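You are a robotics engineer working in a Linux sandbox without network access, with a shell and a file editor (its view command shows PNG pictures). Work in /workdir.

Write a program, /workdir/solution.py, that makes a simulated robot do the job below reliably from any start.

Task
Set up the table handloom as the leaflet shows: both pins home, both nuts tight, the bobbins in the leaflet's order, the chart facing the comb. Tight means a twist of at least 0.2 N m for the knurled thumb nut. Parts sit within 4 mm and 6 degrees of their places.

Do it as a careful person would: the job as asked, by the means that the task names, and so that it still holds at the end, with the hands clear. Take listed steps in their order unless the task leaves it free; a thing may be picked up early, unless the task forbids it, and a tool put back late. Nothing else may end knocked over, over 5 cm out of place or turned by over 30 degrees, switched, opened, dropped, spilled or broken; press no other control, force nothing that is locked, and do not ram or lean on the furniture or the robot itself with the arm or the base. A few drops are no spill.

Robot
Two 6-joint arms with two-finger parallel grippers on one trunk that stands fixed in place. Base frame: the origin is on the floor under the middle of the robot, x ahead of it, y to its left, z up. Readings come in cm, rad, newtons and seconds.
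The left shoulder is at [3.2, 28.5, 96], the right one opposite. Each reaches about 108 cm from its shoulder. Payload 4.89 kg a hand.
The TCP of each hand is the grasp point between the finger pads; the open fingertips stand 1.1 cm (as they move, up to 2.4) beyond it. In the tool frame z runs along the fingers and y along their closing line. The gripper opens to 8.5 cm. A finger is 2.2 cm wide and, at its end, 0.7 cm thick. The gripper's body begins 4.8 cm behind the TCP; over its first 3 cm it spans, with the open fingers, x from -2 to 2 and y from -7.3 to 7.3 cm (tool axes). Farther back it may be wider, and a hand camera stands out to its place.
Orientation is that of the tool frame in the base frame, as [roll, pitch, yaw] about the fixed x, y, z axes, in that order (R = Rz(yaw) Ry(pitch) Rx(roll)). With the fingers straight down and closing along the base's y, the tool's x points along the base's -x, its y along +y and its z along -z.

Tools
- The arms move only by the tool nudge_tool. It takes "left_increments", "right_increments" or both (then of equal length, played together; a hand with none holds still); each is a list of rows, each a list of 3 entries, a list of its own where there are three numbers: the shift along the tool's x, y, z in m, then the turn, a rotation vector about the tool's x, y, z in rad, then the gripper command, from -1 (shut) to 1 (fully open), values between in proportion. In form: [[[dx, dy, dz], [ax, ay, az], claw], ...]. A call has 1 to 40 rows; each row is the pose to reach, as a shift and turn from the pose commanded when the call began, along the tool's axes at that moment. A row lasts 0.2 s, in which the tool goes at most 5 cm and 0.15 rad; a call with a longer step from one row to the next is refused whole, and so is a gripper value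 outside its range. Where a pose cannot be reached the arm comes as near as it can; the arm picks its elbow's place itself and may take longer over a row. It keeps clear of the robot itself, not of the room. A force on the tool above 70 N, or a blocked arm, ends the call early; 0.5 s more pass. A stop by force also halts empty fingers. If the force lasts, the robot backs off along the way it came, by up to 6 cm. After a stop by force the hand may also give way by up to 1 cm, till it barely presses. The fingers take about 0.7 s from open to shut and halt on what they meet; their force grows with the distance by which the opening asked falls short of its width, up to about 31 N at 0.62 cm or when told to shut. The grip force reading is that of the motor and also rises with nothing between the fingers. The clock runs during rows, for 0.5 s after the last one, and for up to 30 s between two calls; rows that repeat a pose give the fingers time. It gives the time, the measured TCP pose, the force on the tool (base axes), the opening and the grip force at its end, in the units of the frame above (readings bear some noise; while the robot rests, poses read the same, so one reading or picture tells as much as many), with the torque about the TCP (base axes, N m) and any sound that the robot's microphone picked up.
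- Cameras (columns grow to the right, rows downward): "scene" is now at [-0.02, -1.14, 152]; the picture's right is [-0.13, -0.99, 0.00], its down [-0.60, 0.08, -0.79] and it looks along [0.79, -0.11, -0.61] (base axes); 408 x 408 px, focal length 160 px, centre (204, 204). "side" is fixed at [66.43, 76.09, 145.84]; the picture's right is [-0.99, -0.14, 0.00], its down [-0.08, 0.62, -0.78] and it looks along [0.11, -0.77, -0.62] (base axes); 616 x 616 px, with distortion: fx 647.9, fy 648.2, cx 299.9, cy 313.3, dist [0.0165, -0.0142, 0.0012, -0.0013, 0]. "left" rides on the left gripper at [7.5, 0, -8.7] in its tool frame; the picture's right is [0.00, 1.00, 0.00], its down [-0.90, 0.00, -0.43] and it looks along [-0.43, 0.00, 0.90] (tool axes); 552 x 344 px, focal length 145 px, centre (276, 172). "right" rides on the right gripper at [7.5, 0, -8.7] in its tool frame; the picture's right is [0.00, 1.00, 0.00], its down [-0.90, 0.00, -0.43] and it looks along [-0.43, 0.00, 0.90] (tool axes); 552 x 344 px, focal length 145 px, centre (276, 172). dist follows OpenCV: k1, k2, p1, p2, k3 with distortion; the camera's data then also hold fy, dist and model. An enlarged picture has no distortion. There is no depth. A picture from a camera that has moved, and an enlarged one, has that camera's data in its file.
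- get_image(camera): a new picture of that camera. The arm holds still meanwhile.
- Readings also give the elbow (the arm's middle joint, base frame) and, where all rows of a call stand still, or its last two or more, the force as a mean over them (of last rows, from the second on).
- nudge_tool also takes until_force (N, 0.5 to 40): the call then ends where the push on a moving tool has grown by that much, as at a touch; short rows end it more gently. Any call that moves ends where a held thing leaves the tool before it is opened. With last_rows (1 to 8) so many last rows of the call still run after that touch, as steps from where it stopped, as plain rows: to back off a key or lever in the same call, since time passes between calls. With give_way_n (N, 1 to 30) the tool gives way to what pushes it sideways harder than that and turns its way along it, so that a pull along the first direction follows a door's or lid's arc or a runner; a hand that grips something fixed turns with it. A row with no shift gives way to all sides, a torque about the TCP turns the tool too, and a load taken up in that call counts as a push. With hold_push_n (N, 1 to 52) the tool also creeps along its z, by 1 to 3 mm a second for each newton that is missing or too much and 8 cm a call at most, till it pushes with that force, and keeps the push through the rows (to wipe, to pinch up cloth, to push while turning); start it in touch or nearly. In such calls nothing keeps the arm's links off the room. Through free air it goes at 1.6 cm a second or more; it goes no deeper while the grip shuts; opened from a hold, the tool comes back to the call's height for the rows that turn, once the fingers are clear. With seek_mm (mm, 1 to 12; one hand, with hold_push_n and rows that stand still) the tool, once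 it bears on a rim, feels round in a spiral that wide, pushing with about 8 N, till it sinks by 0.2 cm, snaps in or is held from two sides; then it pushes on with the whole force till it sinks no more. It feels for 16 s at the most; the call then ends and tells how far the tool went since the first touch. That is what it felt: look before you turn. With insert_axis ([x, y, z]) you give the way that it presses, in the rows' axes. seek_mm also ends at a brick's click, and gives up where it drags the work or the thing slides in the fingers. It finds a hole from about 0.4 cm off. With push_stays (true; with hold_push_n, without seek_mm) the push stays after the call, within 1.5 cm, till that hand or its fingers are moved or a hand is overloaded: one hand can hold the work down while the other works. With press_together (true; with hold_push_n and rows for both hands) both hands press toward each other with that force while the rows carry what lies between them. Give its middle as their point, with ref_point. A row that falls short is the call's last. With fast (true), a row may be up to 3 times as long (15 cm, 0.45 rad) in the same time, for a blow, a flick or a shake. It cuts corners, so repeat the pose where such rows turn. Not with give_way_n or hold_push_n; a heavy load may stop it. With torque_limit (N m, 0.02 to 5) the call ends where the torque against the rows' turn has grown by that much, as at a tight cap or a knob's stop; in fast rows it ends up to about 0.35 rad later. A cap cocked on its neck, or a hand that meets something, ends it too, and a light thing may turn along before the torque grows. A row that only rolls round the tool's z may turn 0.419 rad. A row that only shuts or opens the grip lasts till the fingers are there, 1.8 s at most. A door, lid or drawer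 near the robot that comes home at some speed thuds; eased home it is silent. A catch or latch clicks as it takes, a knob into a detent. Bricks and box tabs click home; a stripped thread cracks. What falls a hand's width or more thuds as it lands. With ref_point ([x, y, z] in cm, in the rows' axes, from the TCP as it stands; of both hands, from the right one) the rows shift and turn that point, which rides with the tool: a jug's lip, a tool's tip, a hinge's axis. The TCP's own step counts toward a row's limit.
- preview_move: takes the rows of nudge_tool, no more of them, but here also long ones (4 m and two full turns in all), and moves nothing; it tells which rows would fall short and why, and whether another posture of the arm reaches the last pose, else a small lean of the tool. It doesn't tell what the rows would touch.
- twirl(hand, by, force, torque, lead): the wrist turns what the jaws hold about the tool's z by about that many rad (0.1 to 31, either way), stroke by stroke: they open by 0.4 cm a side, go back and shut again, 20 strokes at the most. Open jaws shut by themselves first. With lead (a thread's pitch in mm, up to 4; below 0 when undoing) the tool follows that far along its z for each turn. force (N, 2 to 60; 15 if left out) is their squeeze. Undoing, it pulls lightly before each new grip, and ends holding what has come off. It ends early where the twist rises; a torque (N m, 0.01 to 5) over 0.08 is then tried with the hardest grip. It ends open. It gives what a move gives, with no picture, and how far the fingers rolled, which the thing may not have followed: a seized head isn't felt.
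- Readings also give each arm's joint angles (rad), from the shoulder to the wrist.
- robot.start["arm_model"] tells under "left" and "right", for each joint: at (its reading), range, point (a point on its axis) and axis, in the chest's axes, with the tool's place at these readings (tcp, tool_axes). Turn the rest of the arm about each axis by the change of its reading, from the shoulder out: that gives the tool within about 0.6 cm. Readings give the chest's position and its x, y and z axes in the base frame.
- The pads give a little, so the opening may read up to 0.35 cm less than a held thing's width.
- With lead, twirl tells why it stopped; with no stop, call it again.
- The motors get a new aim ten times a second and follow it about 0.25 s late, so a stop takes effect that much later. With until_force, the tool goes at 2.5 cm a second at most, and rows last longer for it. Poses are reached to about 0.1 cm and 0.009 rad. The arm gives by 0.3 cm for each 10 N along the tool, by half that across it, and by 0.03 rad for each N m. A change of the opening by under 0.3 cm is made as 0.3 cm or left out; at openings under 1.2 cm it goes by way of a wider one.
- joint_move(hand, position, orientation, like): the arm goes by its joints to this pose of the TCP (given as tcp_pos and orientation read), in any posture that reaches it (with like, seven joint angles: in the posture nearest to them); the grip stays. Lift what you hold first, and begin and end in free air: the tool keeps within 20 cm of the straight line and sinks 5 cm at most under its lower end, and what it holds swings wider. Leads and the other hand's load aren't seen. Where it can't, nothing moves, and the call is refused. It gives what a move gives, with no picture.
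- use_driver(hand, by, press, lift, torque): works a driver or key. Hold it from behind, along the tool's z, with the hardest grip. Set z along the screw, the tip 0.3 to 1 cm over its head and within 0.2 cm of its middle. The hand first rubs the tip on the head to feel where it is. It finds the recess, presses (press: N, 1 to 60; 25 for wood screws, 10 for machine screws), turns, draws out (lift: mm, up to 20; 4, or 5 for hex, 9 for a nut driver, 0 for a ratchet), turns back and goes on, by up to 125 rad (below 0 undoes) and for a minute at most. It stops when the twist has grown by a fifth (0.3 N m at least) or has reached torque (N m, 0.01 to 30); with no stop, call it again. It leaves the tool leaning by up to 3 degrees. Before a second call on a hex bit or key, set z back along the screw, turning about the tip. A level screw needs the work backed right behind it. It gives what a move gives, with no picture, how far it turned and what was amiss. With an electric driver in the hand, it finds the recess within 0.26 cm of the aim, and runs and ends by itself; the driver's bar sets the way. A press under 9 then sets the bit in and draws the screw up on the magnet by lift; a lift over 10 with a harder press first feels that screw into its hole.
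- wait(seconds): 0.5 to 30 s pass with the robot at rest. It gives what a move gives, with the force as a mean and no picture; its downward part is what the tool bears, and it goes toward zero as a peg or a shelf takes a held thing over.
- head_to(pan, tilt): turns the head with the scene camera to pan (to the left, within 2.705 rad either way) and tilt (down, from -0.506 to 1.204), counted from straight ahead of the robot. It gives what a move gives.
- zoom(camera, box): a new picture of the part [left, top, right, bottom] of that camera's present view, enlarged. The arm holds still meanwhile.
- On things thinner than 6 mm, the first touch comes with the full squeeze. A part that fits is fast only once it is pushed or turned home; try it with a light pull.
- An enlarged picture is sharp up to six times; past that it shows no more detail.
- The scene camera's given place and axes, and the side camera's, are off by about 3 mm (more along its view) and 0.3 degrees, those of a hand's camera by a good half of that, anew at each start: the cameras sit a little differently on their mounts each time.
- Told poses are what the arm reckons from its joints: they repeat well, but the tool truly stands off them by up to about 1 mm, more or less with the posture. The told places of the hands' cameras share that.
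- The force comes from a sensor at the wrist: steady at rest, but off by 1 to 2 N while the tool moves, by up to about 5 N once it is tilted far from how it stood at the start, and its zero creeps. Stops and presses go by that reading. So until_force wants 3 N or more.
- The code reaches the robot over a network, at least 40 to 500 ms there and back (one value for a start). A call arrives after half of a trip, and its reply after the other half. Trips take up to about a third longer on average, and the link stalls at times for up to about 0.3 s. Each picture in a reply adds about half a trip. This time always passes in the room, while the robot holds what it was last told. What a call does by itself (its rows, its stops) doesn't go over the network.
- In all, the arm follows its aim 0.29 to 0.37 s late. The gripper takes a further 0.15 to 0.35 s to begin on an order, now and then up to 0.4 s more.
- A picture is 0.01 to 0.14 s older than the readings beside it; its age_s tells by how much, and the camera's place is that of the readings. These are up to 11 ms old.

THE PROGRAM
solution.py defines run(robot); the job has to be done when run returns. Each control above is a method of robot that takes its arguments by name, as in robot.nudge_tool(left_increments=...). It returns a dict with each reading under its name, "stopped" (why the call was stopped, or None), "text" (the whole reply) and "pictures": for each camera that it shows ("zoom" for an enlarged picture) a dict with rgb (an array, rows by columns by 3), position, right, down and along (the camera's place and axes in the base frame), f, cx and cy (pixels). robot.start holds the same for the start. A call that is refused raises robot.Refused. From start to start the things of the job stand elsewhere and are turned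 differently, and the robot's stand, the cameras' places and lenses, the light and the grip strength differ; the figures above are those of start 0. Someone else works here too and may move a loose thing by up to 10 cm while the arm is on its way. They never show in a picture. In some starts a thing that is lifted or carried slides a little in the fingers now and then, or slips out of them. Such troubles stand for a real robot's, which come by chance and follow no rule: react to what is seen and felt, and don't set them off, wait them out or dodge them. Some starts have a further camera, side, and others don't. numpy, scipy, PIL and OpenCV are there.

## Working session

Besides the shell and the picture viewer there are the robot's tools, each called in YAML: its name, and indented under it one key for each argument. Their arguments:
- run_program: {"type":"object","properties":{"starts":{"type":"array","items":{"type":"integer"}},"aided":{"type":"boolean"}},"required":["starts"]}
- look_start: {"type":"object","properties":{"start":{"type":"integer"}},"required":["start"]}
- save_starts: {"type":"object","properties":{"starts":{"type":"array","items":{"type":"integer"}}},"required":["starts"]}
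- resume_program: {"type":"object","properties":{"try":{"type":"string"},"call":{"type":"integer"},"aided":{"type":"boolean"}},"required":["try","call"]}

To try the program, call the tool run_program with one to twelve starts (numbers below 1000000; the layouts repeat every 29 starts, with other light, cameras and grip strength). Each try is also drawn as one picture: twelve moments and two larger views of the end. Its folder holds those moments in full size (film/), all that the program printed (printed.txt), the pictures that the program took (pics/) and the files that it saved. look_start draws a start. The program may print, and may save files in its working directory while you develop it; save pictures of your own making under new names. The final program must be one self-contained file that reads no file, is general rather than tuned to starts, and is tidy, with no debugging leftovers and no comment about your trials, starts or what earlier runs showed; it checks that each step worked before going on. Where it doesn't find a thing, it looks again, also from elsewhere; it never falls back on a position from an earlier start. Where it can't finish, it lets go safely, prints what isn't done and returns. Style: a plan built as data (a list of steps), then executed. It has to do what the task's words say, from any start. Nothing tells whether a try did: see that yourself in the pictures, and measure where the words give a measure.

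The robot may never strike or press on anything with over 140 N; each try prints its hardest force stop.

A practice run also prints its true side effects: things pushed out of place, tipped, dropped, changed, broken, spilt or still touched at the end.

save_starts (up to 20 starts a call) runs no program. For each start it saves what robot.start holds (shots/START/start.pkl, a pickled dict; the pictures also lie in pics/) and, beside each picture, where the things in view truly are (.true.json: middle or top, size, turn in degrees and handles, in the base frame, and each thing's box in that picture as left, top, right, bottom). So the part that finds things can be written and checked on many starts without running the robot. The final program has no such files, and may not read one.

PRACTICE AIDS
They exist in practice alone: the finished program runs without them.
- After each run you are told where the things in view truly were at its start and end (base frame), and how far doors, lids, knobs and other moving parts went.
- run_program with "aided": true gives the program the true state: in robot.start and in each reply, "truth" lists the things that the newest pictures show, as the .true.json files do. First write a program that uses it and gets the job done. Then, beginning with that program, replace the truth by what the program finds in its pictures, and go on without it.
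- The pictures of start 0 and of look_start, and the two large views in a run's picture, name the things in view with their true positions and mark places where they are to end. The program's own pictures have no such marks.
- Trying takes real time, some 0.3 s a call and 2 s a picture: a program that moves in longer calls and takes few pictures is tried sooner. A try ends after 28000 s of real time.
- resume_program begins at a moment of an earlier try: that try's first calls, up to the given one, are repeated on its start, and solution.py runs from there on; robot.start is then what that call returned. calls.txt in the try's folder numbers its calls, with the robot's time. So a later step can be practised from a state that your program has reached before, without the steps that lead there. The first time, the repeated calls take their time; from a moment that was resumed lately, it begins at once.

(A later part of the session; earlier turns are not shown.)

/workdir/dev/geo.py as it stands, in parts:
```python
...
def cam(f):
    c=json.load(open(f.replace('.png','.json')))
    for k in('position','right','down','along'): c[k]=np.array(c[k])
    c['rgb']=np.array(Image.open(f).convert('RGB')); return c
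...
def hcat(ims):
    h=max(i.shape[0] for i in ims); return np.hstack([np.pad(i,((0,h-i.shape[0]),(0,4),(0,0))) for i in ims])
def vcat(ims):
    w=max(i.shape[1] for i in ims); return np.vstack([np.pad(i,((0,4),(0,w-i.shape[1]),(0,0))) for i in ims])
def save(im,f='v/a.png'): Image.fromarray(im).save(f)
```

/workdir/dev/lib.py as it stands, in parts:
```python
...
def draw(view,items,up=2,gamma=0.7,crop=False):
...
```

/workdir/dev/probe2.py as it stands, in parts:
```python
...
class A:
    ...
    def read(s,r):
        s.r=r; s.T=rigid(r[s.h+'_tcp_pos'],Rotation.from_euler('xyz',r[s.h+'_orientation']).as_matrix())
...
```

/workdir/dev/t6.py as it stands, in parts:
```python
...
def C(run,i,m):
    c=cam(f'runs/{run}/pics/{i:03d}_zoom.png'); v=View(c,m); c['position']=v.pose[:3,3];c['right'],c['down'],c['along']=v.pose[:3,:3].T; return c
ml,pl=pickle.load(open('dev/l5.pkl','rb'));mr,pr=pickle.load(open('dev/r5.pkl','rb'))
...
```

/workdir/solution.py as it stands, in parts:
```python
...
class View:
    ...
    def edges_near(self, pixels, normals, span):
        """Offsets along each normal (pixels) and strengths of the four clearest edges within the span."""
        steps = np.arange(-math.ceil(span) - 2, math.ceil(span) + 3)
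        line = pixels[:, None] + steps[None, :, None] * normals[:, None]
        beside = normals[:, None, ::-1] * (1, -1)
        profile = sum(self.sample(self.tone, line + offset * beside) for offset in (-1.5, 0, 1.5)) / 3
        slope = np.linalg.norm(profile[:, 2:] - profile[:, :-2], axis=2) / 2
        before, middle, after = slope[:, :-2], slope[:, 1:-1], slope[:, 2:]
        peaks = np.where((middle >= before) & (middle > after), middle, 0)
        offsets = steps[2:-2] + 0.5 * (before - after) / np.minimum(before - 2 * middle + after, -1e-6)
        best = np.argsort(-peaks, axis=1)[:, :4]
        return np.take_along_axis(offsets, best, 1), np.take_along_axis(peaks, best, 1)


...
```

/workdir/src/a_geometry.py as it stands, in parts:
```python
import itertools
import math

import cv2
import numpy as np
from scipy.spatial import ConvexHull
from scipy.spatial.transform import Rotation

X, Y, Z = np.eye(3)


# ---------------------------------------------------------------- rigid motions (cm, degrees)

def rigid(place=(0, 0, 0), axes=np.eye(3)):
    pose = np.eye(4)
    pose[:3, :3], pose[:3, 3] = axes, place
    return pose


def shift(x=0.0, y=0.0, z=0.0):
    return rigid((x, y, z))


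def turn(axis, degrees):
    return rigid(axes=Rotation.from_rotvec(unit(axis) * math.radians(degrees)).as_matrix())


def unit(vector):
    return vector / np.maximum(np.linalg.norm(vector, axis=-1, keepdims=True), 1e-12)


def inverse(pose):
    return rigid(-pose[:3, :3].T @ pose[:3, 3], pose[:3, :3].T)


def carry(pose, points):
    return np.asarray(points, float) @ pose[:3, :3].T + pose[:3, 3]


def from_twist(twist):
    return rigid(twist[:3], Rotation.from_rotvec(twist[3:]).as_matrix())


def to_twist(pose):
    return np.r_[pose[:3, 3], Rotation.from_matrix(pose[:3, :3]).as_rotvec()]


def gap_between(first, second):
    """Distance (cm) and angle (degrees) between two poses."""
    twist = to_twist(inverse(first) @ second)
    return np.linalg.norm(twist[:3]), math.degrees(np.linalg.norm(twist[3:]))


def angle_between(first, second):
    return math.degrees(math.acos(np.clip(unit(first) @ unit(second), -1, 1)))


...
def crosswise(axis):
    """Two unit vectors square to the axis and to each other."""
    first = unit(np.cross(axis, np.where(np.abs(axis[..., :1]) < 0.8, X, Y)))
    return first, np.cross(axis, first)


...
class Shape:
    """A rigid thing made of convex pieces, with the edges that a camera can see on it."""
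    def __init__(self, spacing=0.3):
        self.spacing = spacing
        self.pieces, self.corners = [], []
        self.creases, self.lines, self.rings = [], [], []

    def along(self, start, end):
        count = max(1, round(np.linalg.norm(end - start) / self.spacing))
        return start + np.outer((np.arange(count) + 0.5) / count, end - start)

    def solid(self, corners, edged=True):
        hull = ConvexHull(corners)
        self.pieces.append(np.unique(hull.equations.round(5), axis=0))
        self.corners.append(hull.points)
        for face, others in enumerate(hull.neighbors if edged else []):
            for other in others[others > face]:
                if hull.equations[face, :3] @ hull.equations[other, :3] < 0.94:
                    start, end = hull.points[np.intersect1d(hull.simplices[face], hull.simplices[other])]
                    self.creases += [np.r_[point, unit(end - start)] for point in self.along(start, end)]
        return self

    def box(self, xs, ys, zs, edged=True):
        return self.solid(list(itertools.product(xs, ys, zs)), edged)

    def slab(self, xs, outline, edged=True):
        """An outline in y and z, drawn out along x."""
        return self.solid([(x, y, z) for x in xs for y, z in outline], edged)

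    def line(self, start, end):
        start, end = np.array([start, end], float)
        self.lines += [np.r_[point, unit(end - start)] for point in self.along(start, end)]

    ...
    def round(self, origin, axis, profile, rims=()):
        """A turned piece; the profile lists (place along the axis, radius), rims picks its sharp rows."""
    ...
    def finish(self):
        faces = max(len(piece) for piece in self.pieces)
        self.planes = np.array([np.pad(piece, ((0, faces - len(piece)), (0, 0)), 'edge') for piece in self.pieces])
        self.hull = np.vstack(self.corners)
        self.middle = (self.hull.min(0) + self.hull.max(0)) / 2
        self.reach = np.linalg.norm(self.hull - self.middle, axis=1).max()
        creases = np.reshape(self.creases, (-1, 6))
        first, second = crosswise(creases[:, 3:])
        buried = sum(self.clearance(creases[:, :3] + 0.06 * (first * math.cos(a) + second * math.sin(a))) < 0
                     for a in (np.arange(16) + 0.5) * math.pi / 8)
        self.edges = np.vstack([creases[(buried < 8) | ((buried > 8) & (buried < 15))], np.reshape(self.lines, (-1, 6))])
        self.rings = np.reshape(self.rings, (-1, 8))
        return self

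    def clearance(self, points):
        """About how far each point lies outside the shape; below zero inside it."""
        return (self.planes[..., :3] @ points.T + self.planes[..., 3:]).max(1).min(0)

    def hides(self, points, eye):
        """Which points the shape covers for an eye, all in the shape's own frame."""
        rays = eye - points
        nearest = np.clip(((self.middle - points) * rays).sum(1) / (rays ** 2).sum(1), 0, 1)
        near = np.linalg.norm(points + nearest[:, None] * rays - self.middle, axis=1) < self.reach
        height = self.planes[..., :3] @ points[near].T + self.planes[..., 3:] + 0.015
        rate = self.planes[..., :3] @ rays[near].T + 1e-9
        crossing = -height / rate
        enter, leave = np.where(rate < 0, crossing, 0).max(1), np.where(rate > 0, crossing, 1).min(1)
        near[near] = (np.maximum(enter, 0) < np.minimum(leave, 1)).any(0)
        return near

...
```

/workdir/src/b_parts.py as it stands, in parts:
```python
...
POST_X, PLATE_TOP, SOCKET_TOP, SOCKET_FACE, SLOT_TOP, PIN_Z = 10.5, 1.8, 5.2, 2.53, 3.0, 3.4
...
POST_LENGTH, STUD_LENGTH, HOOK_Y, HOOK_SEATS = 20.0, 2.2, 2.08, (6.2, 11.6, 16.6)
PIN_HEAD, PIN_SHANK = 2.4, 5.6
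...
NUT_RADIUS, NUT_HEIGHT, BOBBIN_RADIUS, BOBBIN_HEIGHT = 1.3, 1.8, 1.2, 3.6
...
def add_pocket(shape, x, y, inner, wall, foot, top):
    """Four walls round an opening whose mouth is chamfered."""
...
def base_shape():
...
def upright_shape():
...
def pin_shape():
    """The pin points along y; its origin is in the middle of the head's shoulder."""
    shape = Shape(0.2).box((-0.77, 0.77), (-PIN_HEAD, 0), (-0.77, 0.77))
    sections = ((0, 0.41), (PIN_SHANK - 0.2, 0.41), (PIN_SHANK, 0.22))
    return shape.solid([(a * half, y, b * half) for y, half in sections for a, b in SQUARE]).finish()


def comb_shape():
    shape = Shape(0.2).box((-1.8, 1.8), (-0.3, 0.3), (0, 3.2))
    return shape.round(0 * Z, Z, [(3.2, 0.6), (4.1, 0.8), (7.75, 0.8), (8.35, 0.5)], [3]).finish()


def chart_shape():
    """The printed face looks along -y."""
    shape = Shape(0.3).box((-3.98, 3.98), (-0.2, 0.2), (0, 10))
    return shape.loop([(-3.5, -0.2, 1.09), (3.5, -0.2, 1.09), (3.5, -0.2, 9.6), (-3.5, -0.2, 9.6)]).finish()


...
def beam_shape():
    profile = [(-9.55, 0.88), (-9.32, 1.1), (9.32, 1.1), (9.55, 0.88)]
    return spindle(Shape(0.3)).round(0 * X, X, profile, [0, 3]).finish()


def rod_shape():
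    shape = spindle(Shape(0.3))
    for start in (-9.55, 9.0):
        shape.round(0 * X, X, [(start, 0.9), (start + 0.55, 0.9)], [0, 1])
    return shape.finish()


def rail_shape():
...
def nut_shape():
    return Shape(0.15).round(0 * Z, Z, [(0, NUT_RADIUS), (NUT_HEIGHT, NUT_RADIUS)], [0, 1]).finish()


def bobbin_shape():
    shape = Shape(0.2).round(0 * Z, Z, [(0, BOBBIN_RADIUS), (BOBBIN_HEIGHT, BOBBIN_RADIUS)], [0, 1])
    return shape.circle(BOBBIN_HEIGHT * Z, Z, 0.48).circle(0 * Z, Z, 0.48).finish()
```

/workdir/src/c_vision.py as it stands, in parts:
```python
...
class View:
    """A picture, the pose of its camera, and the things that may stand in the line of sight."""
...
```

```bash
cd /workdir && mkdir -p old && cp -r src old/src1 && cat > dev/t7.py <<'E'
from lib import *
def fingertip(gap): return math.sqrt(5.715**2-(gap/2-0.49)**2)-3.3
def hand_shape(gap):
    half, tip = gap / 2, fingertip(gap)
    swing = 0.8*(1 - gap / 8.5)
    knee = (3.06 + 3.15 * math.cos(swing) + 0.38*math.sin(swing), -8.4 + 3.15 * math.sin(swing)-0.38*math.cos(swing))
    shape = Shape(0.4).box((-1.9, 1.9), (-3.9, 3.9), (-10, -4.8))
    for side in (-1, 1):
        for reach, outline in (
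                (1.1, [(half, tip), (half + 0.7, tip), (half + 0.7, tip - 3.75), (half, tip - 3.75)]),
                (0.75, [(half+0.7, tip-0.3),(half + 1.25, tip - 0.9), (half + 1.4, tip - 3.75), (half+0.7, tip - 3.75)]),
                (1.95, [(half+0.15, tip - 3.75), (half + 1.4, tip - 3.6), (half+3.2,tip-4.7),(knee[0] + 0.7, knee[1]+0.3),(knee[0] + 0.5, knee[1]-0.6), (3, -9.5), (0.6, -7.8)])):
            shape.slab((-reach, reach), [(side * y, z) for y, z in outline])
    shape.round(0*Z,Z,[(-20,3.9),(-8.5,3.9)]).round(0*Z,Z,[(-31,5.5),(-20,4.5)])
    shape.box((6.5,9.8),(-2.3,2.3),(-11.6,-8.2)).box((-5.5,-3),(-2.5,2.5),(-12.4,-8))
    return shape.finish()
def tool(yaw=0,tilt=0,roll=0): return turn(Z,yaw)@turn(Y,-tilt)@rigid(axes=np.diag([-1.,1,-1]))@turn(Z,roll)
ims=[]
for i,gap,roll in ((8,8.5,90),(11,8.5,0),(17,2.16,90),(19,2.16,0)):
    v=View(cam(f'runs/006_start0/pics/{i:03d}_zoom.png'))
    T=shift(62,12,105)@tool(0,0,0)@turn(Z,-roll)
    ims.append(draw(v,[(hand_shape(gap),T)],1.5,0.45))
save(vcat([hcat(ims[:2]),hcat(ims[2:])]))
E
python3 dev/t7.py
```

```text
(no output)
```

View /workdir/v/a.png

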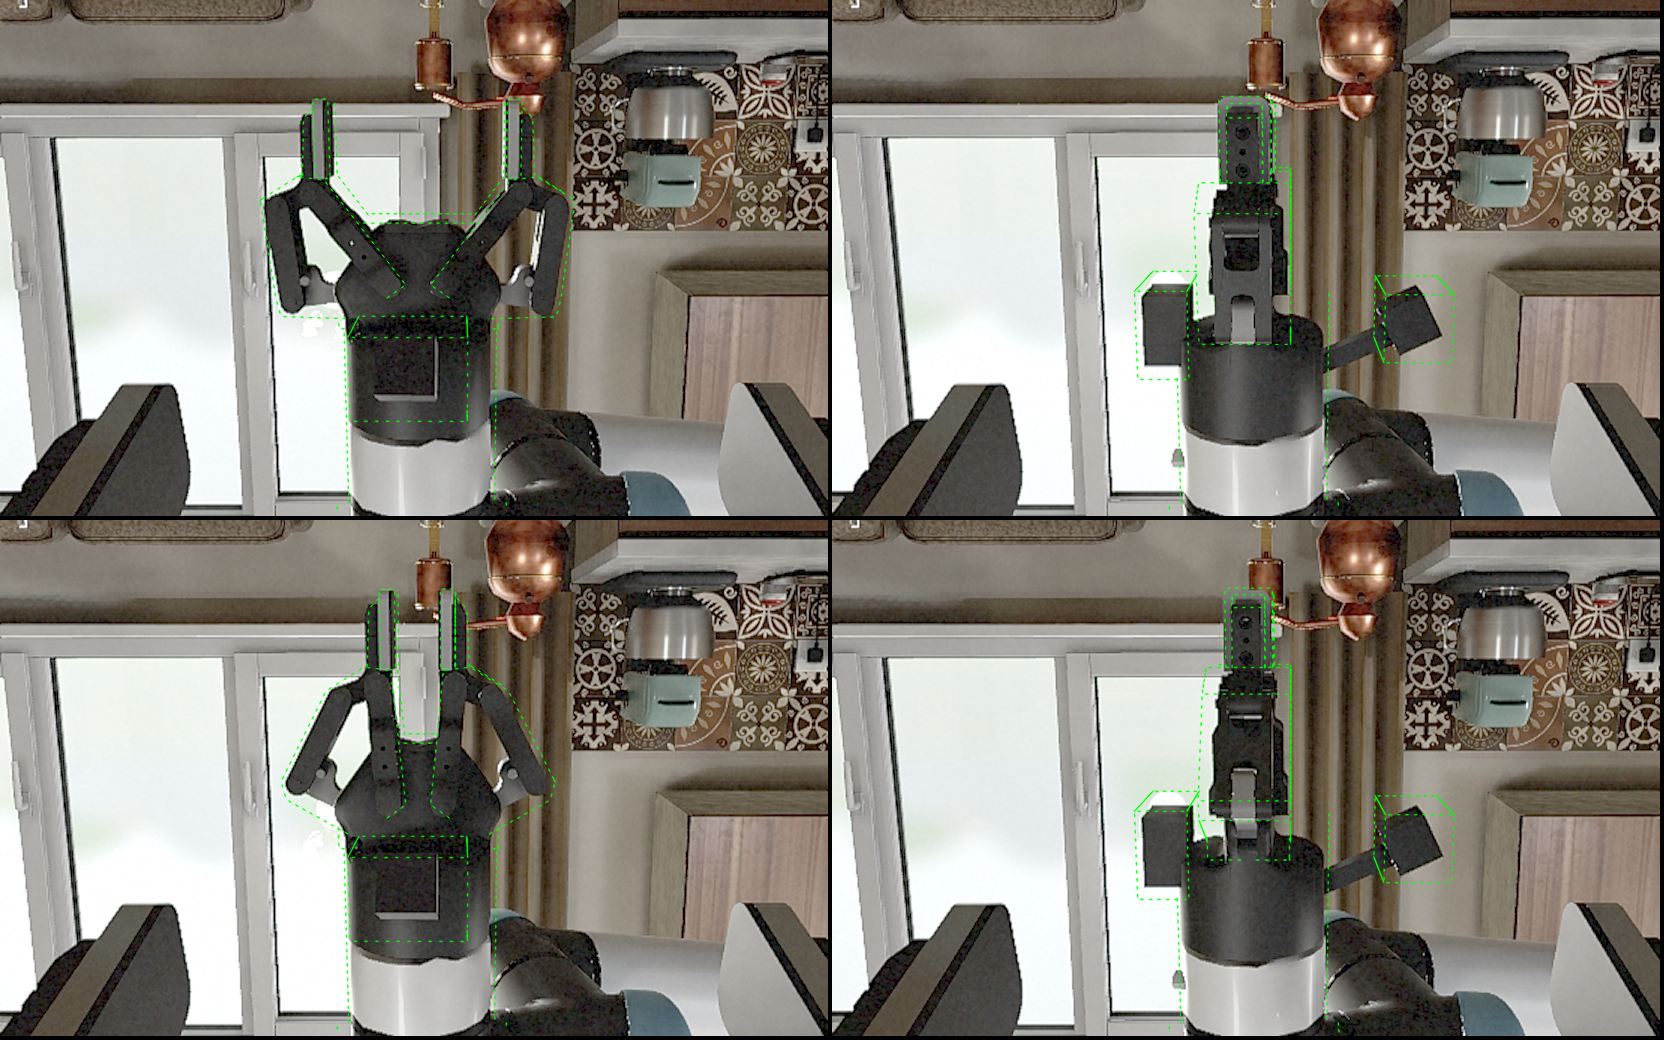

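```bash
cd /workdir && python3 - <<'E'
s=open('src/a_geometry.py').read()
s=s.replace('''import itertools
import math

import cv2
import numpy as np
from scipy.spatial import ConvexHull
''','''import functools
import itertools
import math
from collections import namedtuple

import cv2
import numpy as np
from scipy.optimize import linear_sum_assignment
from scipy.spatial import ConvexHull
''')
s=s.replace('''X, Y, Z = np.eye(3)

''','''X, Y, Z = np.eye(3)


class Trouble(Exception):
    """Something did not go as planned; the step may be tried again."""

''')
s=s.replace('''def gap_between(first, second):''','''def blend(first, second, share):
    return first @ from_twist(share * to_twist(inverse(first) @ second))


def swing(start, end):
    """The least turn that takes one direction to another."""
    return turn(np.cross(start, end) + 1e-9 * crosswise(unit(start))[0], angle_between(start, end))


def gap_between(first, second):''')
s=s.replace('''        self.pieces, self.corners = [], []
''','''        self.pieces, self.skin = [], []
''')
s=s.replace('''        self.corners.append(hull.points)
        for face, others in enumerate(hull.neighbors if edged else []):
            for other in others[others > face]:
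                if hull.equations[face, :3] @ hull.equations[other, :3] < 0.94:
                    start, end = hull.points[np.intersect1d(hull.simplices[face], hull.simplices[other])]
                    self.creases += [np.r_[point, unit(end - start)] for point in self.along(start, end)]
        return self
''','''        self.skin.append(hull.points)
        for face, others in enumerate(hull.neighbors):
            for other in others[others > face]:
                flatness = hull.equations[face, :3] @ hull.equations[other, :3]
                start, end = hull.points[np.intersect1d(hull.simplices[face], hull.simplices[other])]
                if flatness < 0.999:
                    self.skin.append(self.along(start, end)[1::2])
                if edged and flatness < 0.94:
                    self.creases += [np.r_[point, unit(end - start)] for point in self.along(start, end)]
        return self
''')
s=s.replace('''        self.hull = np.vstack(self.corners)
        self.middle = (self.hull.min(0) + self.hull.max(0)) / 2
        self.reach = np.linalg.norm(self.hull - self.middle, axis=1).max()
''','''        self.skin = np.vstack(self.skin)
        self.low, self.high = self.skin.min(0), self.skin.max(0)
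        self.middle = (self.low + self.high) / 2
        self.reach = np.linalg.norm(self.skin - self.middle, axis=1).max()
''')
s=s.replace('''    def hides(self, points, eye):''','''    def room(self, other, pose, enough):
        """The room, up to enough, between the shape and another that stands at this pose in its frame."""
        middle = carry(pose, other.middle)
        if np.linalg.norm(middle - np.clip(middle, self.low, self.high)) > other.reach + enough:
            return enough
        for body, points in ((self, carry(pose, other.skin)), (other, carry(inverse(pose), self.skin))):
            near = points[((points > body.low - enough) & (points < body.high + enough)).all(1)]
            enough = min(enough, body.clearance(near).min(initial=enough))
        return enough

    def hides(self, points, eye):''')
open('src/a_geometry.py','w').write(s)
E
cat >> src/b_parts.py <<'E'


TRAY_FLOOR, TRAY_RIM, RACK_TOP = 0.6, 1.4, 1.6


def tray(xs, ys):
    shape = Shape(0.6).box(xs, ys, (0, TRAY_FLOOR), False)
    for side, inward in ((0, 0.5), (1, -0.5)):
        shape.box((xs[side], xs[side] + inward), ys, (0, TRAY_RIM), False)
        shape.box(xs, (ys[side], ys[side] + inward), (0, TRAY_RIM), False)
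        for z in (0.1, TRAY_RIM):
            shape.line((xs[side], ys[0] + 2, z), (xs[side], ys[1] - 2, z))
            shape.line((xs[0] + 2, ys[side], z), (xs[1] - 2, ys[side], z))
    return shape


def holder_tray_shape():
    """The tray of the small parts and the uprights; its origin lies under the middle of the row of bobbins."""
    shape = tray((-14, 13), (-10.3, 20.7))
    for x, y, inner, height in ((4.5, 16.23, (0.85, 1.55), 2), (-8.5, 16.23, (0.85, 1.55), 2),
                                (7.5, 7.73, (1.87, 0.37), 1.2), (-6.03, 7.73, (4.1, 0.26), 1.2)):
        add_pocket(shape, x, y, inner, 0.5, TRAY_FLOOR, TRAY_FLOOR + height)
    return shape.finish()


def rack_tray_shape():
    """The tray of the long parts, which lie along y on two bars."""
    shape = tray((-15, 12), (-15.3, 15.3))
    for y in (-6, 6):
        shape.box((-13.6, 10.4), (y - 0.5, y + 0.5), (TRAY_FLOOR, RACK_TOP))
    return shape.finish()
E
cat > dev/t8.py <<'E'
from lib import *
ml,pl=pickle.load(open('dev/l5.pkl','rb'));mr,pr=pickle.load(open('dev/r5.pkl','rb'))
L=shift(73.9,23.19,74)@turn(Z,-94.85); R=shift(80.58,-38.885,74)@turn(Z,4.85-90)
ims=[]
for i in (82,105,85,108): ims.append(draw(View(cam(f'runs/005_start0/pics/{i:03d}_zoom.png'),ml),[(holder_tray_shape(),L)],1.4,0.6))
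for i in (49,62): ims.append(draw(View(cam(f'runs/005_start0/pics/{i:03d}_zoom.png'),mr),[(rack_tray_shape(),R)],1.4,0.6))
save(vcat([hcat(ims[i:i+2]) for i in (0,2,4)]))
E
python3 dev/t8.py
```

```text
(no output)
```

View /workdir/v/a.png

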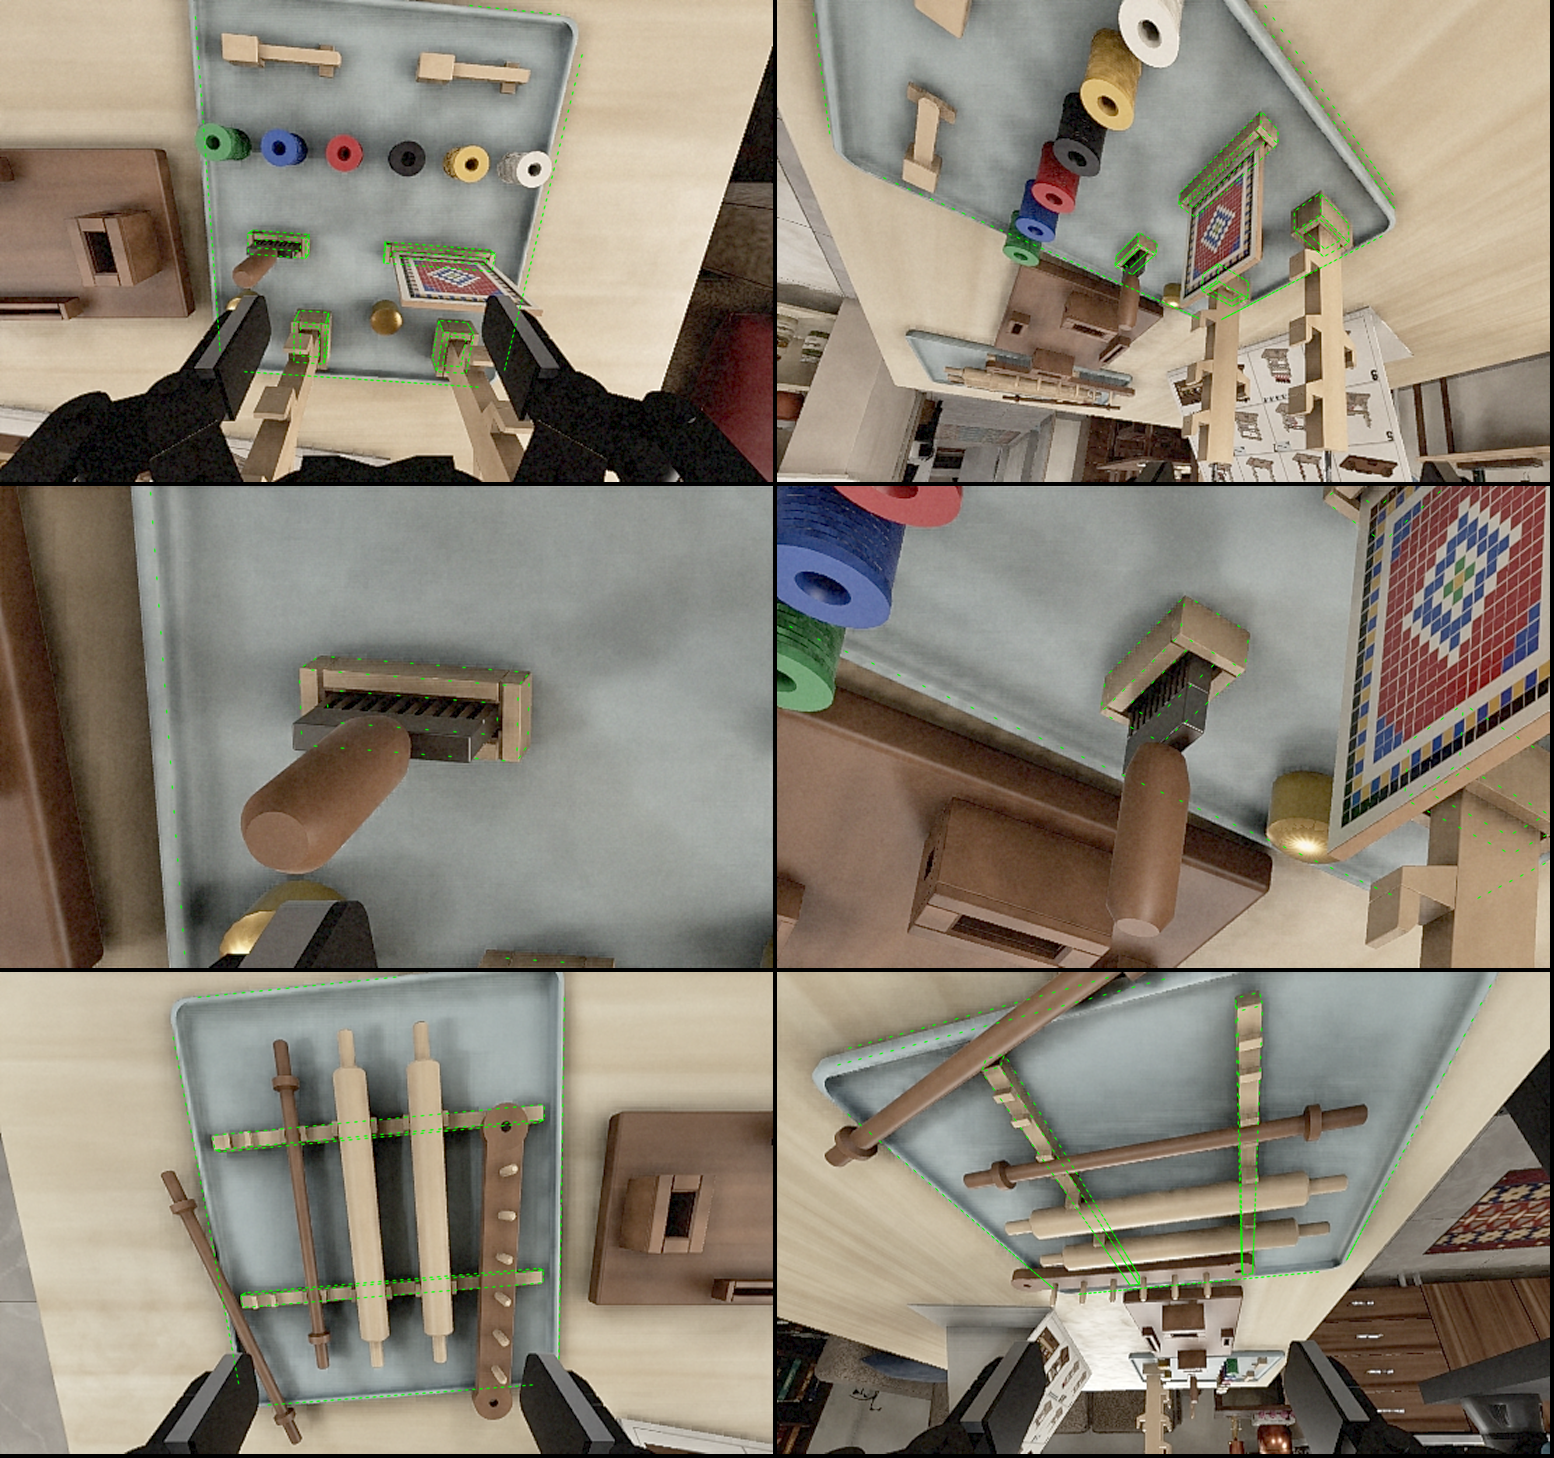

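```bash
cd /workdir && sed -i 's/shape = tray((-14, 13), (-10.3, 20.7))/shape = tray((-13.6, 13), (-10.3, 20.7))/' src/b_parts.py && cat >> src/b_parts.py <<'E'


# ---------------------------------------------------------------- how the parts can be held

WIDEST = 8.5
Grip = namedtuple('Grip', 'pose width cost')
Kind = namedtuple('Kind', 'name shape twins keys grips rests')


def fingertip(gap):
    """How far the fingertips stand beyond the TCP."""
    return math.sqrt(5.715 ** 2 - (gap / 2 - 0.49) ** 2) - 3.3


def grips_at(point, closing, width, cost=0.0, depths=(1.0, 0.5), leans=range(0, 360, 15)):
    """Tool poses that shut on a point of a part, from all round the closing line and to several depths."""
    found = []
    for across, lean, (rank, depth) in itertools.product((closing, -closing), leans, enumerate(depths)):
        ahead = carry(turn(closing, lean), X if closing[2] else -Z)
        axes = np.column_stack([np.cross(across, ahead), across, ahead])
        found.append(Grip(rigid(point, axes) @ shift(z=depth - fingertip(width)), width, cost + 0.3 * rank))
    return found


def spins(axis, step):
    return [turn(axis, angle) for angle in range(0, 360, step)]


def spindle_kind(name, shape, width, depths):
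    twins = [end @ spin for end in spins(Z, 180) for spin in spins(X, 15)]
    grips = [grip for x in (0, -3.2, 3.2, -6.5, 6.5)
             for grip in grips_at(x * X, Y, width, abs(x) / 8, depths, (0, -20, 20, -40, 40))]
    return Kind(name, shape, twins, [-11.9 * X, 11.9 * X], grips, [np.eye(4)])


UPRIGHT = Kind('upright', upright_shape(), [np.eye(4)], [0 * Z, POST_LENGTH * Z, 3 * Y],
               grips_at(18.4 * Z, X, 1.6) + grips_at(14 * Z, X, 1.6, 1) + grips_at(19.2 * Z, Y, 3, 1.5)
               + grips_at(14.05 * Z, Y, 3, 1.5) + grips_at(8.85 * Z, Y, 3, 2),
               [np.eye(4), turn(Y, 90), turn(Y, -90)])
PIN = Kind('pin', pin_shape(), spins(Y, 90), [-PIN_HEAD * Y, PIN_SHANK * Y],
           grips_at(-1.2 * Y, X, 1.6, depths=(0.6, 0.3, 0)), [np.eye(4)])
COMB = Kind('comb', comb_shape(), spins(Z, 180), [-1.8 * X, 1.8 * X, 8 * Z],
            grips_at(6.5 * Z, X, 1.6) + grips_at(6.5 * Z, Y, 1.6, 0.2), [np.eye(4), turn(X, 90)])
CHART = Kind('chart', chart_shape(), [np.eye(4)], [-4 * X, 4 * X, 10 * Z],
             grips_at(8.6 * Z, Y, 0.4) + grips_at((-2.6, 0, 8.6), Y, 0.4, 0.3) + grips_at((2.6, 0, 8.6), Y, 0.4, 0.3),
             [np.eye(4), turn(X, 90), turn(X, -90)])
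BEAM = spindle_kind('beam', beam_shape(), 2.2, (0.8, 0.5))
ROD = spindle_kind('rod', rod_shape(), 1.0, (0.8, 0.5))
RAIL = Kind('head rail', rail_shape(), spins(Z, 180), [-POST_X * X, POST_X * X, 3 * Z],
            [grip for x in (0, -3, 3, -6, 6) for grip in grips_at((x, 0, 0.6), Y, 2.54, abs(x) / 6, (0.8, 0.4))],
            [np.eye(4), turn(X, 90), turn(X, 150), turn(X, 180)])
NUT = Kind('nut', nut_shape(), spins(Z, 15), [0 * Z, NUT_HEIGHT * Z],
           grips_at(0.9 * Z, Y, 2.6, depths=(0.5, 0.2, -0.1)), [np.eye(4), turn(X, 90), turn(X, 180)])
BOBBIN = Kind('bobbin', bobbin_shape(), spins(Z, 15), [0 * Z, BOBBIN_HEIGHT * Z],
              grips_at(2.4 * Z, Y, 2.4, depths=(0.9, 0.5)), [np.eye(4), turn(X, 90)])
E
cat > src/c_vision.py <<'E'


# ---------------------------------------------------------------- pictures and model fitting
# A spread is the doubt in a pose: three shifts (cm) and three turns (degrees), in the axes of its anchor.

ON_TABLE = (0.6, 0.6, 0.08, 0.3, 0.3, 3)
ON_LOOM = (0.06, 0.06, 0.04, 0.5, 0.5, 0.7)
IN_HAND = (0.2, 0.05, 0.2, 0.4, 1.5, 0.6)
ASTRAY = (0.6, 0.6, 0.6, 6, 6, 6)
CAMERA = (0.15, 0.15, 0.15, 0.2, 0.2, 0.2)


class Body:
    """A pose that fitting may move; it rides on its anchor, if it has one."""

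    def __init__(self, pose, spread=ASTRAY, shape=None, name='', kind=None):
        self.shape, self.name, self.kind, self.support = shape, name, kind, 0.0
        self.put(pose, spread)

    @property
    def frame(self):
        return self.anchor.pose if self.anchor else np.eye(4)

    @property
    def pose(self):
        return self.frame @ self.local

    @property
    def middle(self):
        return carry(self.pose, self.shape.middle)

    def put(self, pose, spread, anchor=None, pivot=None):
        self.anchor, self.spread = anchor, np.r_[spread[:3], np.radians(spread[3:])]
        self.pivot = pivot if pivot is not None else self.shape.middle if self.shape else np.zeros(3)
        self.local = self.prior = inverse(self.frame) @ pose

    def chain(self):
        return [self] + (self.anchor.chain() if self.anchor else [])

    def drift(self):
        return np.r_[carry(self.local, self.pivot) - carry(self.prior, self.pivot),
                     to_twist(self.local @ inverse(self.prior))[3:]]

    def nudge(self, twist):
        pivot = carry(self.local, self.pivot)
        self.local = shift(*pivot) @ from_twist(twist) @ shift(*-pivot) @ self.local


class View:
    """A picture, its camera, and the robot's own limbs as they stood in it."""

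    def __init__(self, picture, mount, limbs):
        axes = np.column_stack([picture['right'], picture['down'], picture['along']])
        self.told = rigid(picture['position'], Rotation.from_matrix(axes).as_matrix())
        self.mount, self.limbs = mount, limbs
        self.focal, self.centre = picture['f'], np.array([picture['cx'], picture['cy']]) - 0.5
        self.rgb = np.asarray(picture['rgb'])[..., :3]
        self.size = np.array(self.rgb.shape[1::-1])
        self.tone = cv2.GaussianBlur(np.sqrt(self.rgb.astype(np.float32) + 6), (0, 0), 0.8)

    @property
    def pose(self):
        return self.told @ self.mount.pose

    def project(self, points):
        pose = self.pose
        local = (points - pose[:3, 3]) @ pose[:3, :3]
        return self.focal * local[..., :2] / np.maximum(local[..., 2:], 0.5) + self.centre

    def inside(self, pixels, border=3):
        return ((pixels > border) & (pixels < self.size - 1 - border)).all(-1)

    def sample(self, image, pixels):
        grid = pixels.reshape(len(pixels), -1, 2).astype(np.float32)
        values = cv2.remap(image, grid, None, cv2.INTER_LINEAR, borderMode=cv2.BORDER_REPLICATE)
        return values.reshape(pixels.shape[:-1] + (-1,))

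    def uncovered(self, points, others):
        free = self.inside(self.project(points))
        for shape, pose in self.limbs + [(other.shape, other.pose) for other in others]:
            back = inverse(pose)
            free[free] = ~shape.hides(carry(back, points[free]), carry(back, self.pose[:3, 3]))
        return free

    def outline(self, shape, pose):
        """The shape's edge points (own frame) that face the camera, and their normals in the picture."""
        eye = self.pose[:3, 3]
        points, directions = shape.outline(carry(inverse(pose), eye))
        step = self.project(carry(pose, points + 0.01 * directions)) - self.project(carry(pose, points))
        keep = np.linalg.norm(step, axis=1) * np.linalg.norm(carry(pose, points) - eye, axis=1) > 0.002 * self.focal
        return points[keep], unit(step[keep])[:, ::-1] * (1, -1)

    def edges_near(self, pixels, normals, span):
        """Offsets along each normal (pixels) and strengths of the four clearest edges within the span."""
        steps = np.arange(-math.ceil(span) - 2, math.ceil(span) + 3)
        line = pixels[:, None] + steps[None, :, None] * normals[:, None]
        beside = normals[:, None, ::-1] * (1, -1)
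        profile = sum(self.sample(self.tone, line + offset * beside) for offset in (-1.5, 0, 1.5)) / 3
        slope = np.linalg.norm(profile[:, 2:] - profile[:, :-2], axis=2) / 2
        before, middle, after = slope[:, :-2], slope[:, 1:-1], slope[:, 2:]
        peaks = np.where((middle >= before) & (middle > after), middle, 0)
        offsets = steps[2:-2] + 0.5 * (before - after) / np.minimum(before - 2 * middle + after, -1e-6)
        best = np.argsort(-peaks, axis=1)[:, :4]
        return np.take_along_axis(offsets, best, 1), np.take_along_axis(peaks, best, 1)


def rarity(normals):
    """Weights that let a thing's few short edges count beside its many long ones."""
    return 1 / (((normals @ normals.T) ** 8).sum(1) + 8)


class Sighting:
    """The edges of one thing in one view, matched to edges of the picture."""

    FAINT = 0.3

    def __init__(self, view, thing, others):
        self.view, self.thing = view, thing
        points, normals = view.outline(thing.shape, thing.pose)
        keep = view.uncovered(carry(thing.pose, points), [other for other in others if other is not thing])
        self.points, self.normals = points[keep], normals[keep]
        self.scale = view.focal / np.linalg.norm(carry(thing.pose, self.points) - view.pose[:3, 3], axis=1)

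    def match(self, slack):
        self.pixels = self.view.project(carry(self.thing.pose, self.points))
        self.width = np.maximum(slack * self.scale, 1.0)
        self.offsets, strength = self.view.edges_near(self.pixels, self.normals, min(2.5 * self.width.max(), 60))
        self.trust = strength ** 2 / (strength ** 2 + self.FAINT ** 2)

    def misses(self):
        """For each edge point: how far the picture's edge lies off (pixels) and how well it fits."""
        moved = ((self.view.project(carry(self.thing.pose, self.points)) - self.pixels) * self.normals).sum(1)
        miss = self.offsets - moved[:, None]
        weight = self.trust * np.exp(-0.5 * (miss / self.width[:, None]) ** 2)
        share = weight ** 2 / (np.sum(weight ** 2, axis=1, keepdims=True) + 1e-12)
        return (share * miss).sum(1), weight.max(1)

    def slopes(self, free):
        """How the edge points move along their normals for a twist of each free body."""
        camera, points = self.view.pose, carry(self.thing.pose, self.points)
        local = carry(inverse(camera), points)
        lateral = (self.normals * local[:, :2]).sum(1) / local[:, 2]
        pull = self.view.focal / local[:, 2:] * np.column_stack([self.normals, -lateral]) @ camera[:3, :3].T
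        movers = [(body, 1, body.frame, carry(body.pose, body.pivot)) for body in self.thing.chain()]
        slopes = np.zeros((len(points), len(free), 6))
        for body, sign, frame, pivot in movers + [(self.view.mount, -1, self.view.told, camera[:3, 3])]:
            if body in free:
                slopes[:, free.index(body)] = sign * np.hstack([pull @ frame[:3, :3],
                                                                np.cross(points - pivot, pull) @ frame[:3, :3]])
        return slopes.reshape(len(points), -1)


def adjust(free, seen, views, others, slacks=(0.3, 0.15, 0.08, 0.04)):
    """Moves the free bodies till the edges of the seen things lie on those of the pictures.

    Each seen thing's support is then the share of its edges that the pictures bear out."""
    for body in free:
        body.prior = body.prior if body.anchor else body.local
    stiffness = np.concatenate([body.spread for body in free]) ** -2
    for stage, slack in enumerate(slacks):
        if stage % 2 == 0:
            sightings = [Sighting(view, thing, others) for thing in seen for view in views]
            sightings = [sighting for sighting in sightings if len(sighting.points)]
        for sighting in sightings:
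            sighting.match(slack)
        for _ in range(4):
            matrix, vector = np.diag(stiffness), -stiffness * np.concatenate([body.drift() for body in free])
            for sighting in sightings:
                (miss, weight), slopes = sighting.misses(), sighting.slopes(free)
                weighted = slopes.T * weight / ((0.05 * sighting.scale) ** 2 + 1)
                matrix, vector = matrix + weighted @ slopes, vector + weighted @ miss
            for body, twist in zip(free, np.linalg.solve(matrix, vector).reshape(-1, 6)):
                body.nudge(twist)
    for thing in seen:
        own = [(rarity(each.normals), each.misses()[1]) for each in sightings if each.thing is thing]
        thing.support = sum(share @ weight for share, weight in own) / (sum(share.sum() for share, _ in own) + 0.2)
    return sightings
E
cat > src/d_arm.py <<'E'


# ---------------------------------------------------------------- the arms

DOWN = rigid(axes=np.diag([-1.0, 1.0, -1.0]))
LENS = rigid((7.5, 0, -8.7), np.array([[0, -0.902, -0.431], [1, 0, 0], [0, -0.431, 0.902]]))
UPPER_ARM, FOREARM, WRIST_ASIDE, WRIST_LINK, HAND_LENGTH = 42.5, 39.2, 13.4, 10.0, 24.2
Posture = namedtuple('Posture', 'elbow pitch sway roll forearm wrist')


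def tool_axes(yaw=0.0, lean=0.0):
    """Fingers down with the camera toward the robot, then leant to point ahead and turned to the left."""
    return turn(Z, yaw) @ turn(Y, -lean) @ DOWN


@functools.cache
def hand_shape(gap):
    half, tip, crank = gap / 2, fingertip(gap), 0.8 * (1 - gap / WIDEST) - 0.12
    knee = np.array([3.7, -8.4]) + 3.17 * np.array([math.cos(crank), math.sin(crank)])
    pad = [(half, tip), (half + 0.7, tip), (half + 0.7, tip - 3.75), (half, tip - 3.75)]
    backing = [(half + 0.7, tip - 0.4), (half + 1.25, tip - 0.8), (half + 1.3, tip - 3.75), (half + 0.7, tip - 3.75)]
    linkage = [(half + 0.1, tip - 3.75), (half + 1.4, tip - 3.7), (half + 3.2, tip - 4.7), knee + (0.1, 0.3),
               knee - (0.1, 0.6), (3, -9.5), (0.6, -7.8)]
    shape = Shape(0.3).box((-1.9, 1.9), (-3.9, 3.9), (-10, -4.8), False)
    for side, (wide, outline) in itertools.product((-1, 1), ((1.1, pad), (0.75, backing), (1.95, linkage))):
        shape.slab((-wide, wide), [(side * y, z) for y, z in outline], False)
    shape.solid(carry(LENS, list(itertools.product((-1.5, 1.5), (-1.5, 1.5), (-2.8, -0.1)))), False)
    shape.box((3.5, 7), (-1, 1), (-12.5, -9.6), False).box((-5.5, -3), (-2.2, 2.2), (-12.4, -8), False)
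    shape.spacing = 1.0
    return shape.round(0 * Z, Z, [(-20, 3.9), (-8.5, 3.9)]).round(0 * Z, Z, [(-31, 5), (-20, 4.5)]).finish()


FOREARM_SHAPE = Shape(2).round(0 * Z, Z, [(-6, 6.5), (FOREARM + 4, 5)]).finish()
WRIST_SHAPE = (Shape(2).round(0 * Z, Z, [(-WRIST_LINK - 6, 5), (0, 5)])
               .round(-WRIST_LINK * Z, Y, [(-WRIST_ASIDE - 5, 5), (0, 5)]).finish())


class Arm:
    """One arm: its readings, its reach, its moves and its camera."""

    def __init__(self, robot, name, side):
        self.robot, self.name, self.side = robot, name, side
        self.root = np.array([6.0, 42.0 * side, 96.0])
        self.hand, self.mount = Body(np.eye(4)), Body(np.eye(4), CAMERA)
        self.load, self.claw = None, 1.0
        self.read(robot.start)

    @property
    def pose(self):
        return self.hand.local

    def read(self, reply):
        axes = Rotation.from_euler('xyz', reply[f'{self.name}_orientation']).as_matrix()
        self.hand.local = rigid(reply[f'{self.name}_tcp_pos'], axes)
        self.gap = float(np.clip(reply[f'{self.name}_finger_gap'], 0, WIDEST))
        self.force = np.array(reply.get(f'{self.name}_mean force', reply[f'{self.name}_contact_force']))
        self.torque = np.array(reply[f'{self.name}_wrist_torque'])
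        self.stopped = reply.get('stopped')
        return reply

    def posture(self, tool):
        """The elbow-up posture that gives a tool pose, or None if it lies too near a limit."""
        centre = tool[:3, 3] - HAND_LENGTH * tool[:3, 2] - self.root
        radius = math.hypot(centre[0], centre[1])
        if radius < 2 * WRIST_ASIDE:
            return None
        bearing = math.atan2(centre[1], centre[0]) + self.side * math.asin(WRIST_ASIDE / radius)
        plane = np.array([[math.cos(bearing), math.sin(bearing), 0], [-math.sin(bearing), math.cos(bearing), 0], Z])
        (out, _, up), axes = plane @ centre, plane @ tool[:3, :3]
        slant = math.atan2(-axes[2, 2], axes[0, 2]) % (2 * math.pi)
        link = np.array([math.sin(slant), 0, math.cos(slant)])
        out, up = out - WRIST_LINK * link[0], up - WRIST_LINK * link[2]
        elbow = math.acos(np.clip((out ** 2 + up ** 2 - UPPER_ARM ** 2 - FOREARM ** 2) / (2 * UPPER_ARM * FOREARM), -1, 1))
        lift = math.atan2(out, up) - math.atan2(FOREARM * math.sin(elbow), UPPER_ARM + FOREARM * math.cos(elbow))
        pitch = (lift + elbow + math.pi - slant) % (2 * math.pi) - math.pi / 2
        sway, roll = math.asin(np.clip(axes[1, 2], -1, 1)), self.side * math.atan2(-link @ axes[:, 1], -link @ axes[:, 0])
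        if not (0.28 < elbow < 2.6 and -0.9 < pitch < 3.6 and abs(sway) < 1.25 and abs(roll) < 2.9):
            return None
        frame = rigid(self.root, plane.T)
        forearm = frame @ shift(UPPER_ARM * math.sin(lift), 0, UPPER_ARM * math.cos(lift)) @ turn(Y, math.degrees(lift + elbow))
        across = -self.side * Y
        wrist = frame @ rigid(plane @ centre, np.column_stack([np.cross(across, link), across, link]))
        return Posture(elbow, pitch, sway, roll, forearm, wrist)

    def limbs(self, tool=None, gap=None):
        """The shapes and poses of the hand, wrist and forearm."""
        tool = self.pose if tool is None else tool
        posture = self.posture(tool)
        links = [(WRIST_SHAPE, posture.wrist), (FOREARM_SHAPE, posture.forearm)] if posture else []
        return [(hand_shape(round(5 * (self.gap if gap is None else gap)) / 5), tool)] + links

    def move(self, waypoints, pace=4.0, rest=0, **options):
        """Goes through tool poses, easing in and out of each, at most pace cm a row."""
        poses, base = [], self.pose
        for start, end in itertools.pairwise([base] + list(waypoints)):
            distance, angle = gap_between(start, end)
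            count = math.ceil(1.5 * max(distance / pace, angle / 7.5, 0.1))
            poses += [blend(start, end, share ** 2 * (3 - 2 * share)) for share in np.arange(1, count + 1) / count]
        poses += poses[-1:] * rest
        while poses:
            twists = [to_twist(inverse(base) @ pose) for pose in poses[:40]]
            twists = list(itertools.takewhile(lambda twist: np.linalg.norm(twist[3:]) < 2.8, twists))
            rows = [[(twist[:3] / 100).tolist(), twist[3:].tolist(), self.claw] for twist in twists]
            reply = self.read(self.robot.nudge_tool(**{f'{self.name}_increments': rows}, **options))
            base, poses = poses[len(rows) - 1], [] if self.stopped else poses[len(rows):]
        return reply

    def set_gap(self, gap):
        self.claw = min(2 * gap / WIDEST - 1, 1.0)
        self.move([self.pose], rest=3)

    def picture(self, points):
        """An enlarged picture of the part of the camera's view that holds these points."""
        size, lens = np.array([552, 344]), carry(inverse(self.pose @ LENS), points)
        pixels = np.clip(145 * lens[:, :2] / np.maximum(lens[:, 2:], 1) + size / 2, 0, size)
        half = size / 2 * np.clip((np.ptp(pixels, axis=0) / size).max(), 1 / 6, 1)
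        middle = np.clip((pixels.min(0) + pixels.max(0)) / 2, half, size - half)
        box = np.r_[middle - half, middle + half].round().astype(int).tolist()
        return self.robot.zoom(camera=self.name, box=box)['pictures']['zoom']
E
cat > dev/t9.py <<'E'
import sys,glob,pickle
for _f in sorted(glob.glob('/workdir/src/[a-d]*.py')): exec(compile(open(_f).read(),_f,'exec'),globals())
np.set_printoptions(precision=3,suppress=True,linewidth=160)
class R: pass
r=R(); r.start=pickle.load(open('shots/1/start.pkl','rb'))
for n,s in(('left',1),('right',-1)):
    a=Arm(r,n,s); p=a.posture(a.pose); print(p[:4],r.start[n+'_joint angles'],p.forearm[:3,3],r.start[n+'_elbow'],p.wrist[:3,3],carry(p.wrist,[0,-13.4,-10]),carry(p.forearm,[0,0,39.2]))
a=Arm(r,'left',1)
print(a.posture(shift(62,12,105)@DOWN@turn(Z,-90))[:4],a.posture(shift(62,12,105)@DOWN@turn(Z,90))[:4])
a=Arm(r,'right',-1)
T=shift(60,-16,110)@rigid(axes=np.eye(3))
import json
c=json.load(open('runs/006_start0/pics/008_zoom.json')); C=rigid(c['position'],np.column_stack([c['right'],c['down'],c['along']])); T=C@inverse(LENS); print(T[:3,3],a.posture(T)[:4])
print(len(hand_shape(2.0).skin),[len(k.grips) for k in (UPRIGHT,PIN,COMB,CHART,BEAM,RAIL,NUT,BOBBIN)],len(base_shape().skin),len(UPRIGHT.shape.skin))
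E
time python3 dev/t9.py
```

```text
(1.3989322535430833, 1.7926270359678527, -0.0005893226945045194, -0.10607149607947058) [-0.105, 0.393, 0.0, 1.4, 1.792, 1.571, -0.106] [ 22.217  43.7   135.248] [22.3, 43.01, 135.31] [ 71.59   35.404 126.62 ] [ 60.247  47.688 126.621] [ 60.247  47.688 126.621]
(1.6954011741071482, 1.6968898142761457, 7.208513636093007e-05, 0.16559993779890547) [0.164, 0.0, 0.0, 1.695, 1.696, 1.571, 0.166] [  5.977 -42.004 138.5  ] [5.9, -41.3, 138.51] [ 52.032 -20.8   133.67 ] [ 44.354 -35.653 133.65 ] [ 44.354 -35.653 133.65 ]
(1.4281203289739082, 1.7524983168072055, 0.0, 1.850083772848265) (1.4281203289739082, 1.7524983168072055, 0.0, -1.2915088807415276)
[ 60.115 -16.012 110.067] (1.7813921262050285, 1.3470528716273695, 1.2445875046980548, -2.225950106561473)
984 [480, 144, 192, 288, 100, 480, 144, 96] 912 404
real	0m0.626s
user	0m0.662s
sys	0m0.073s
```

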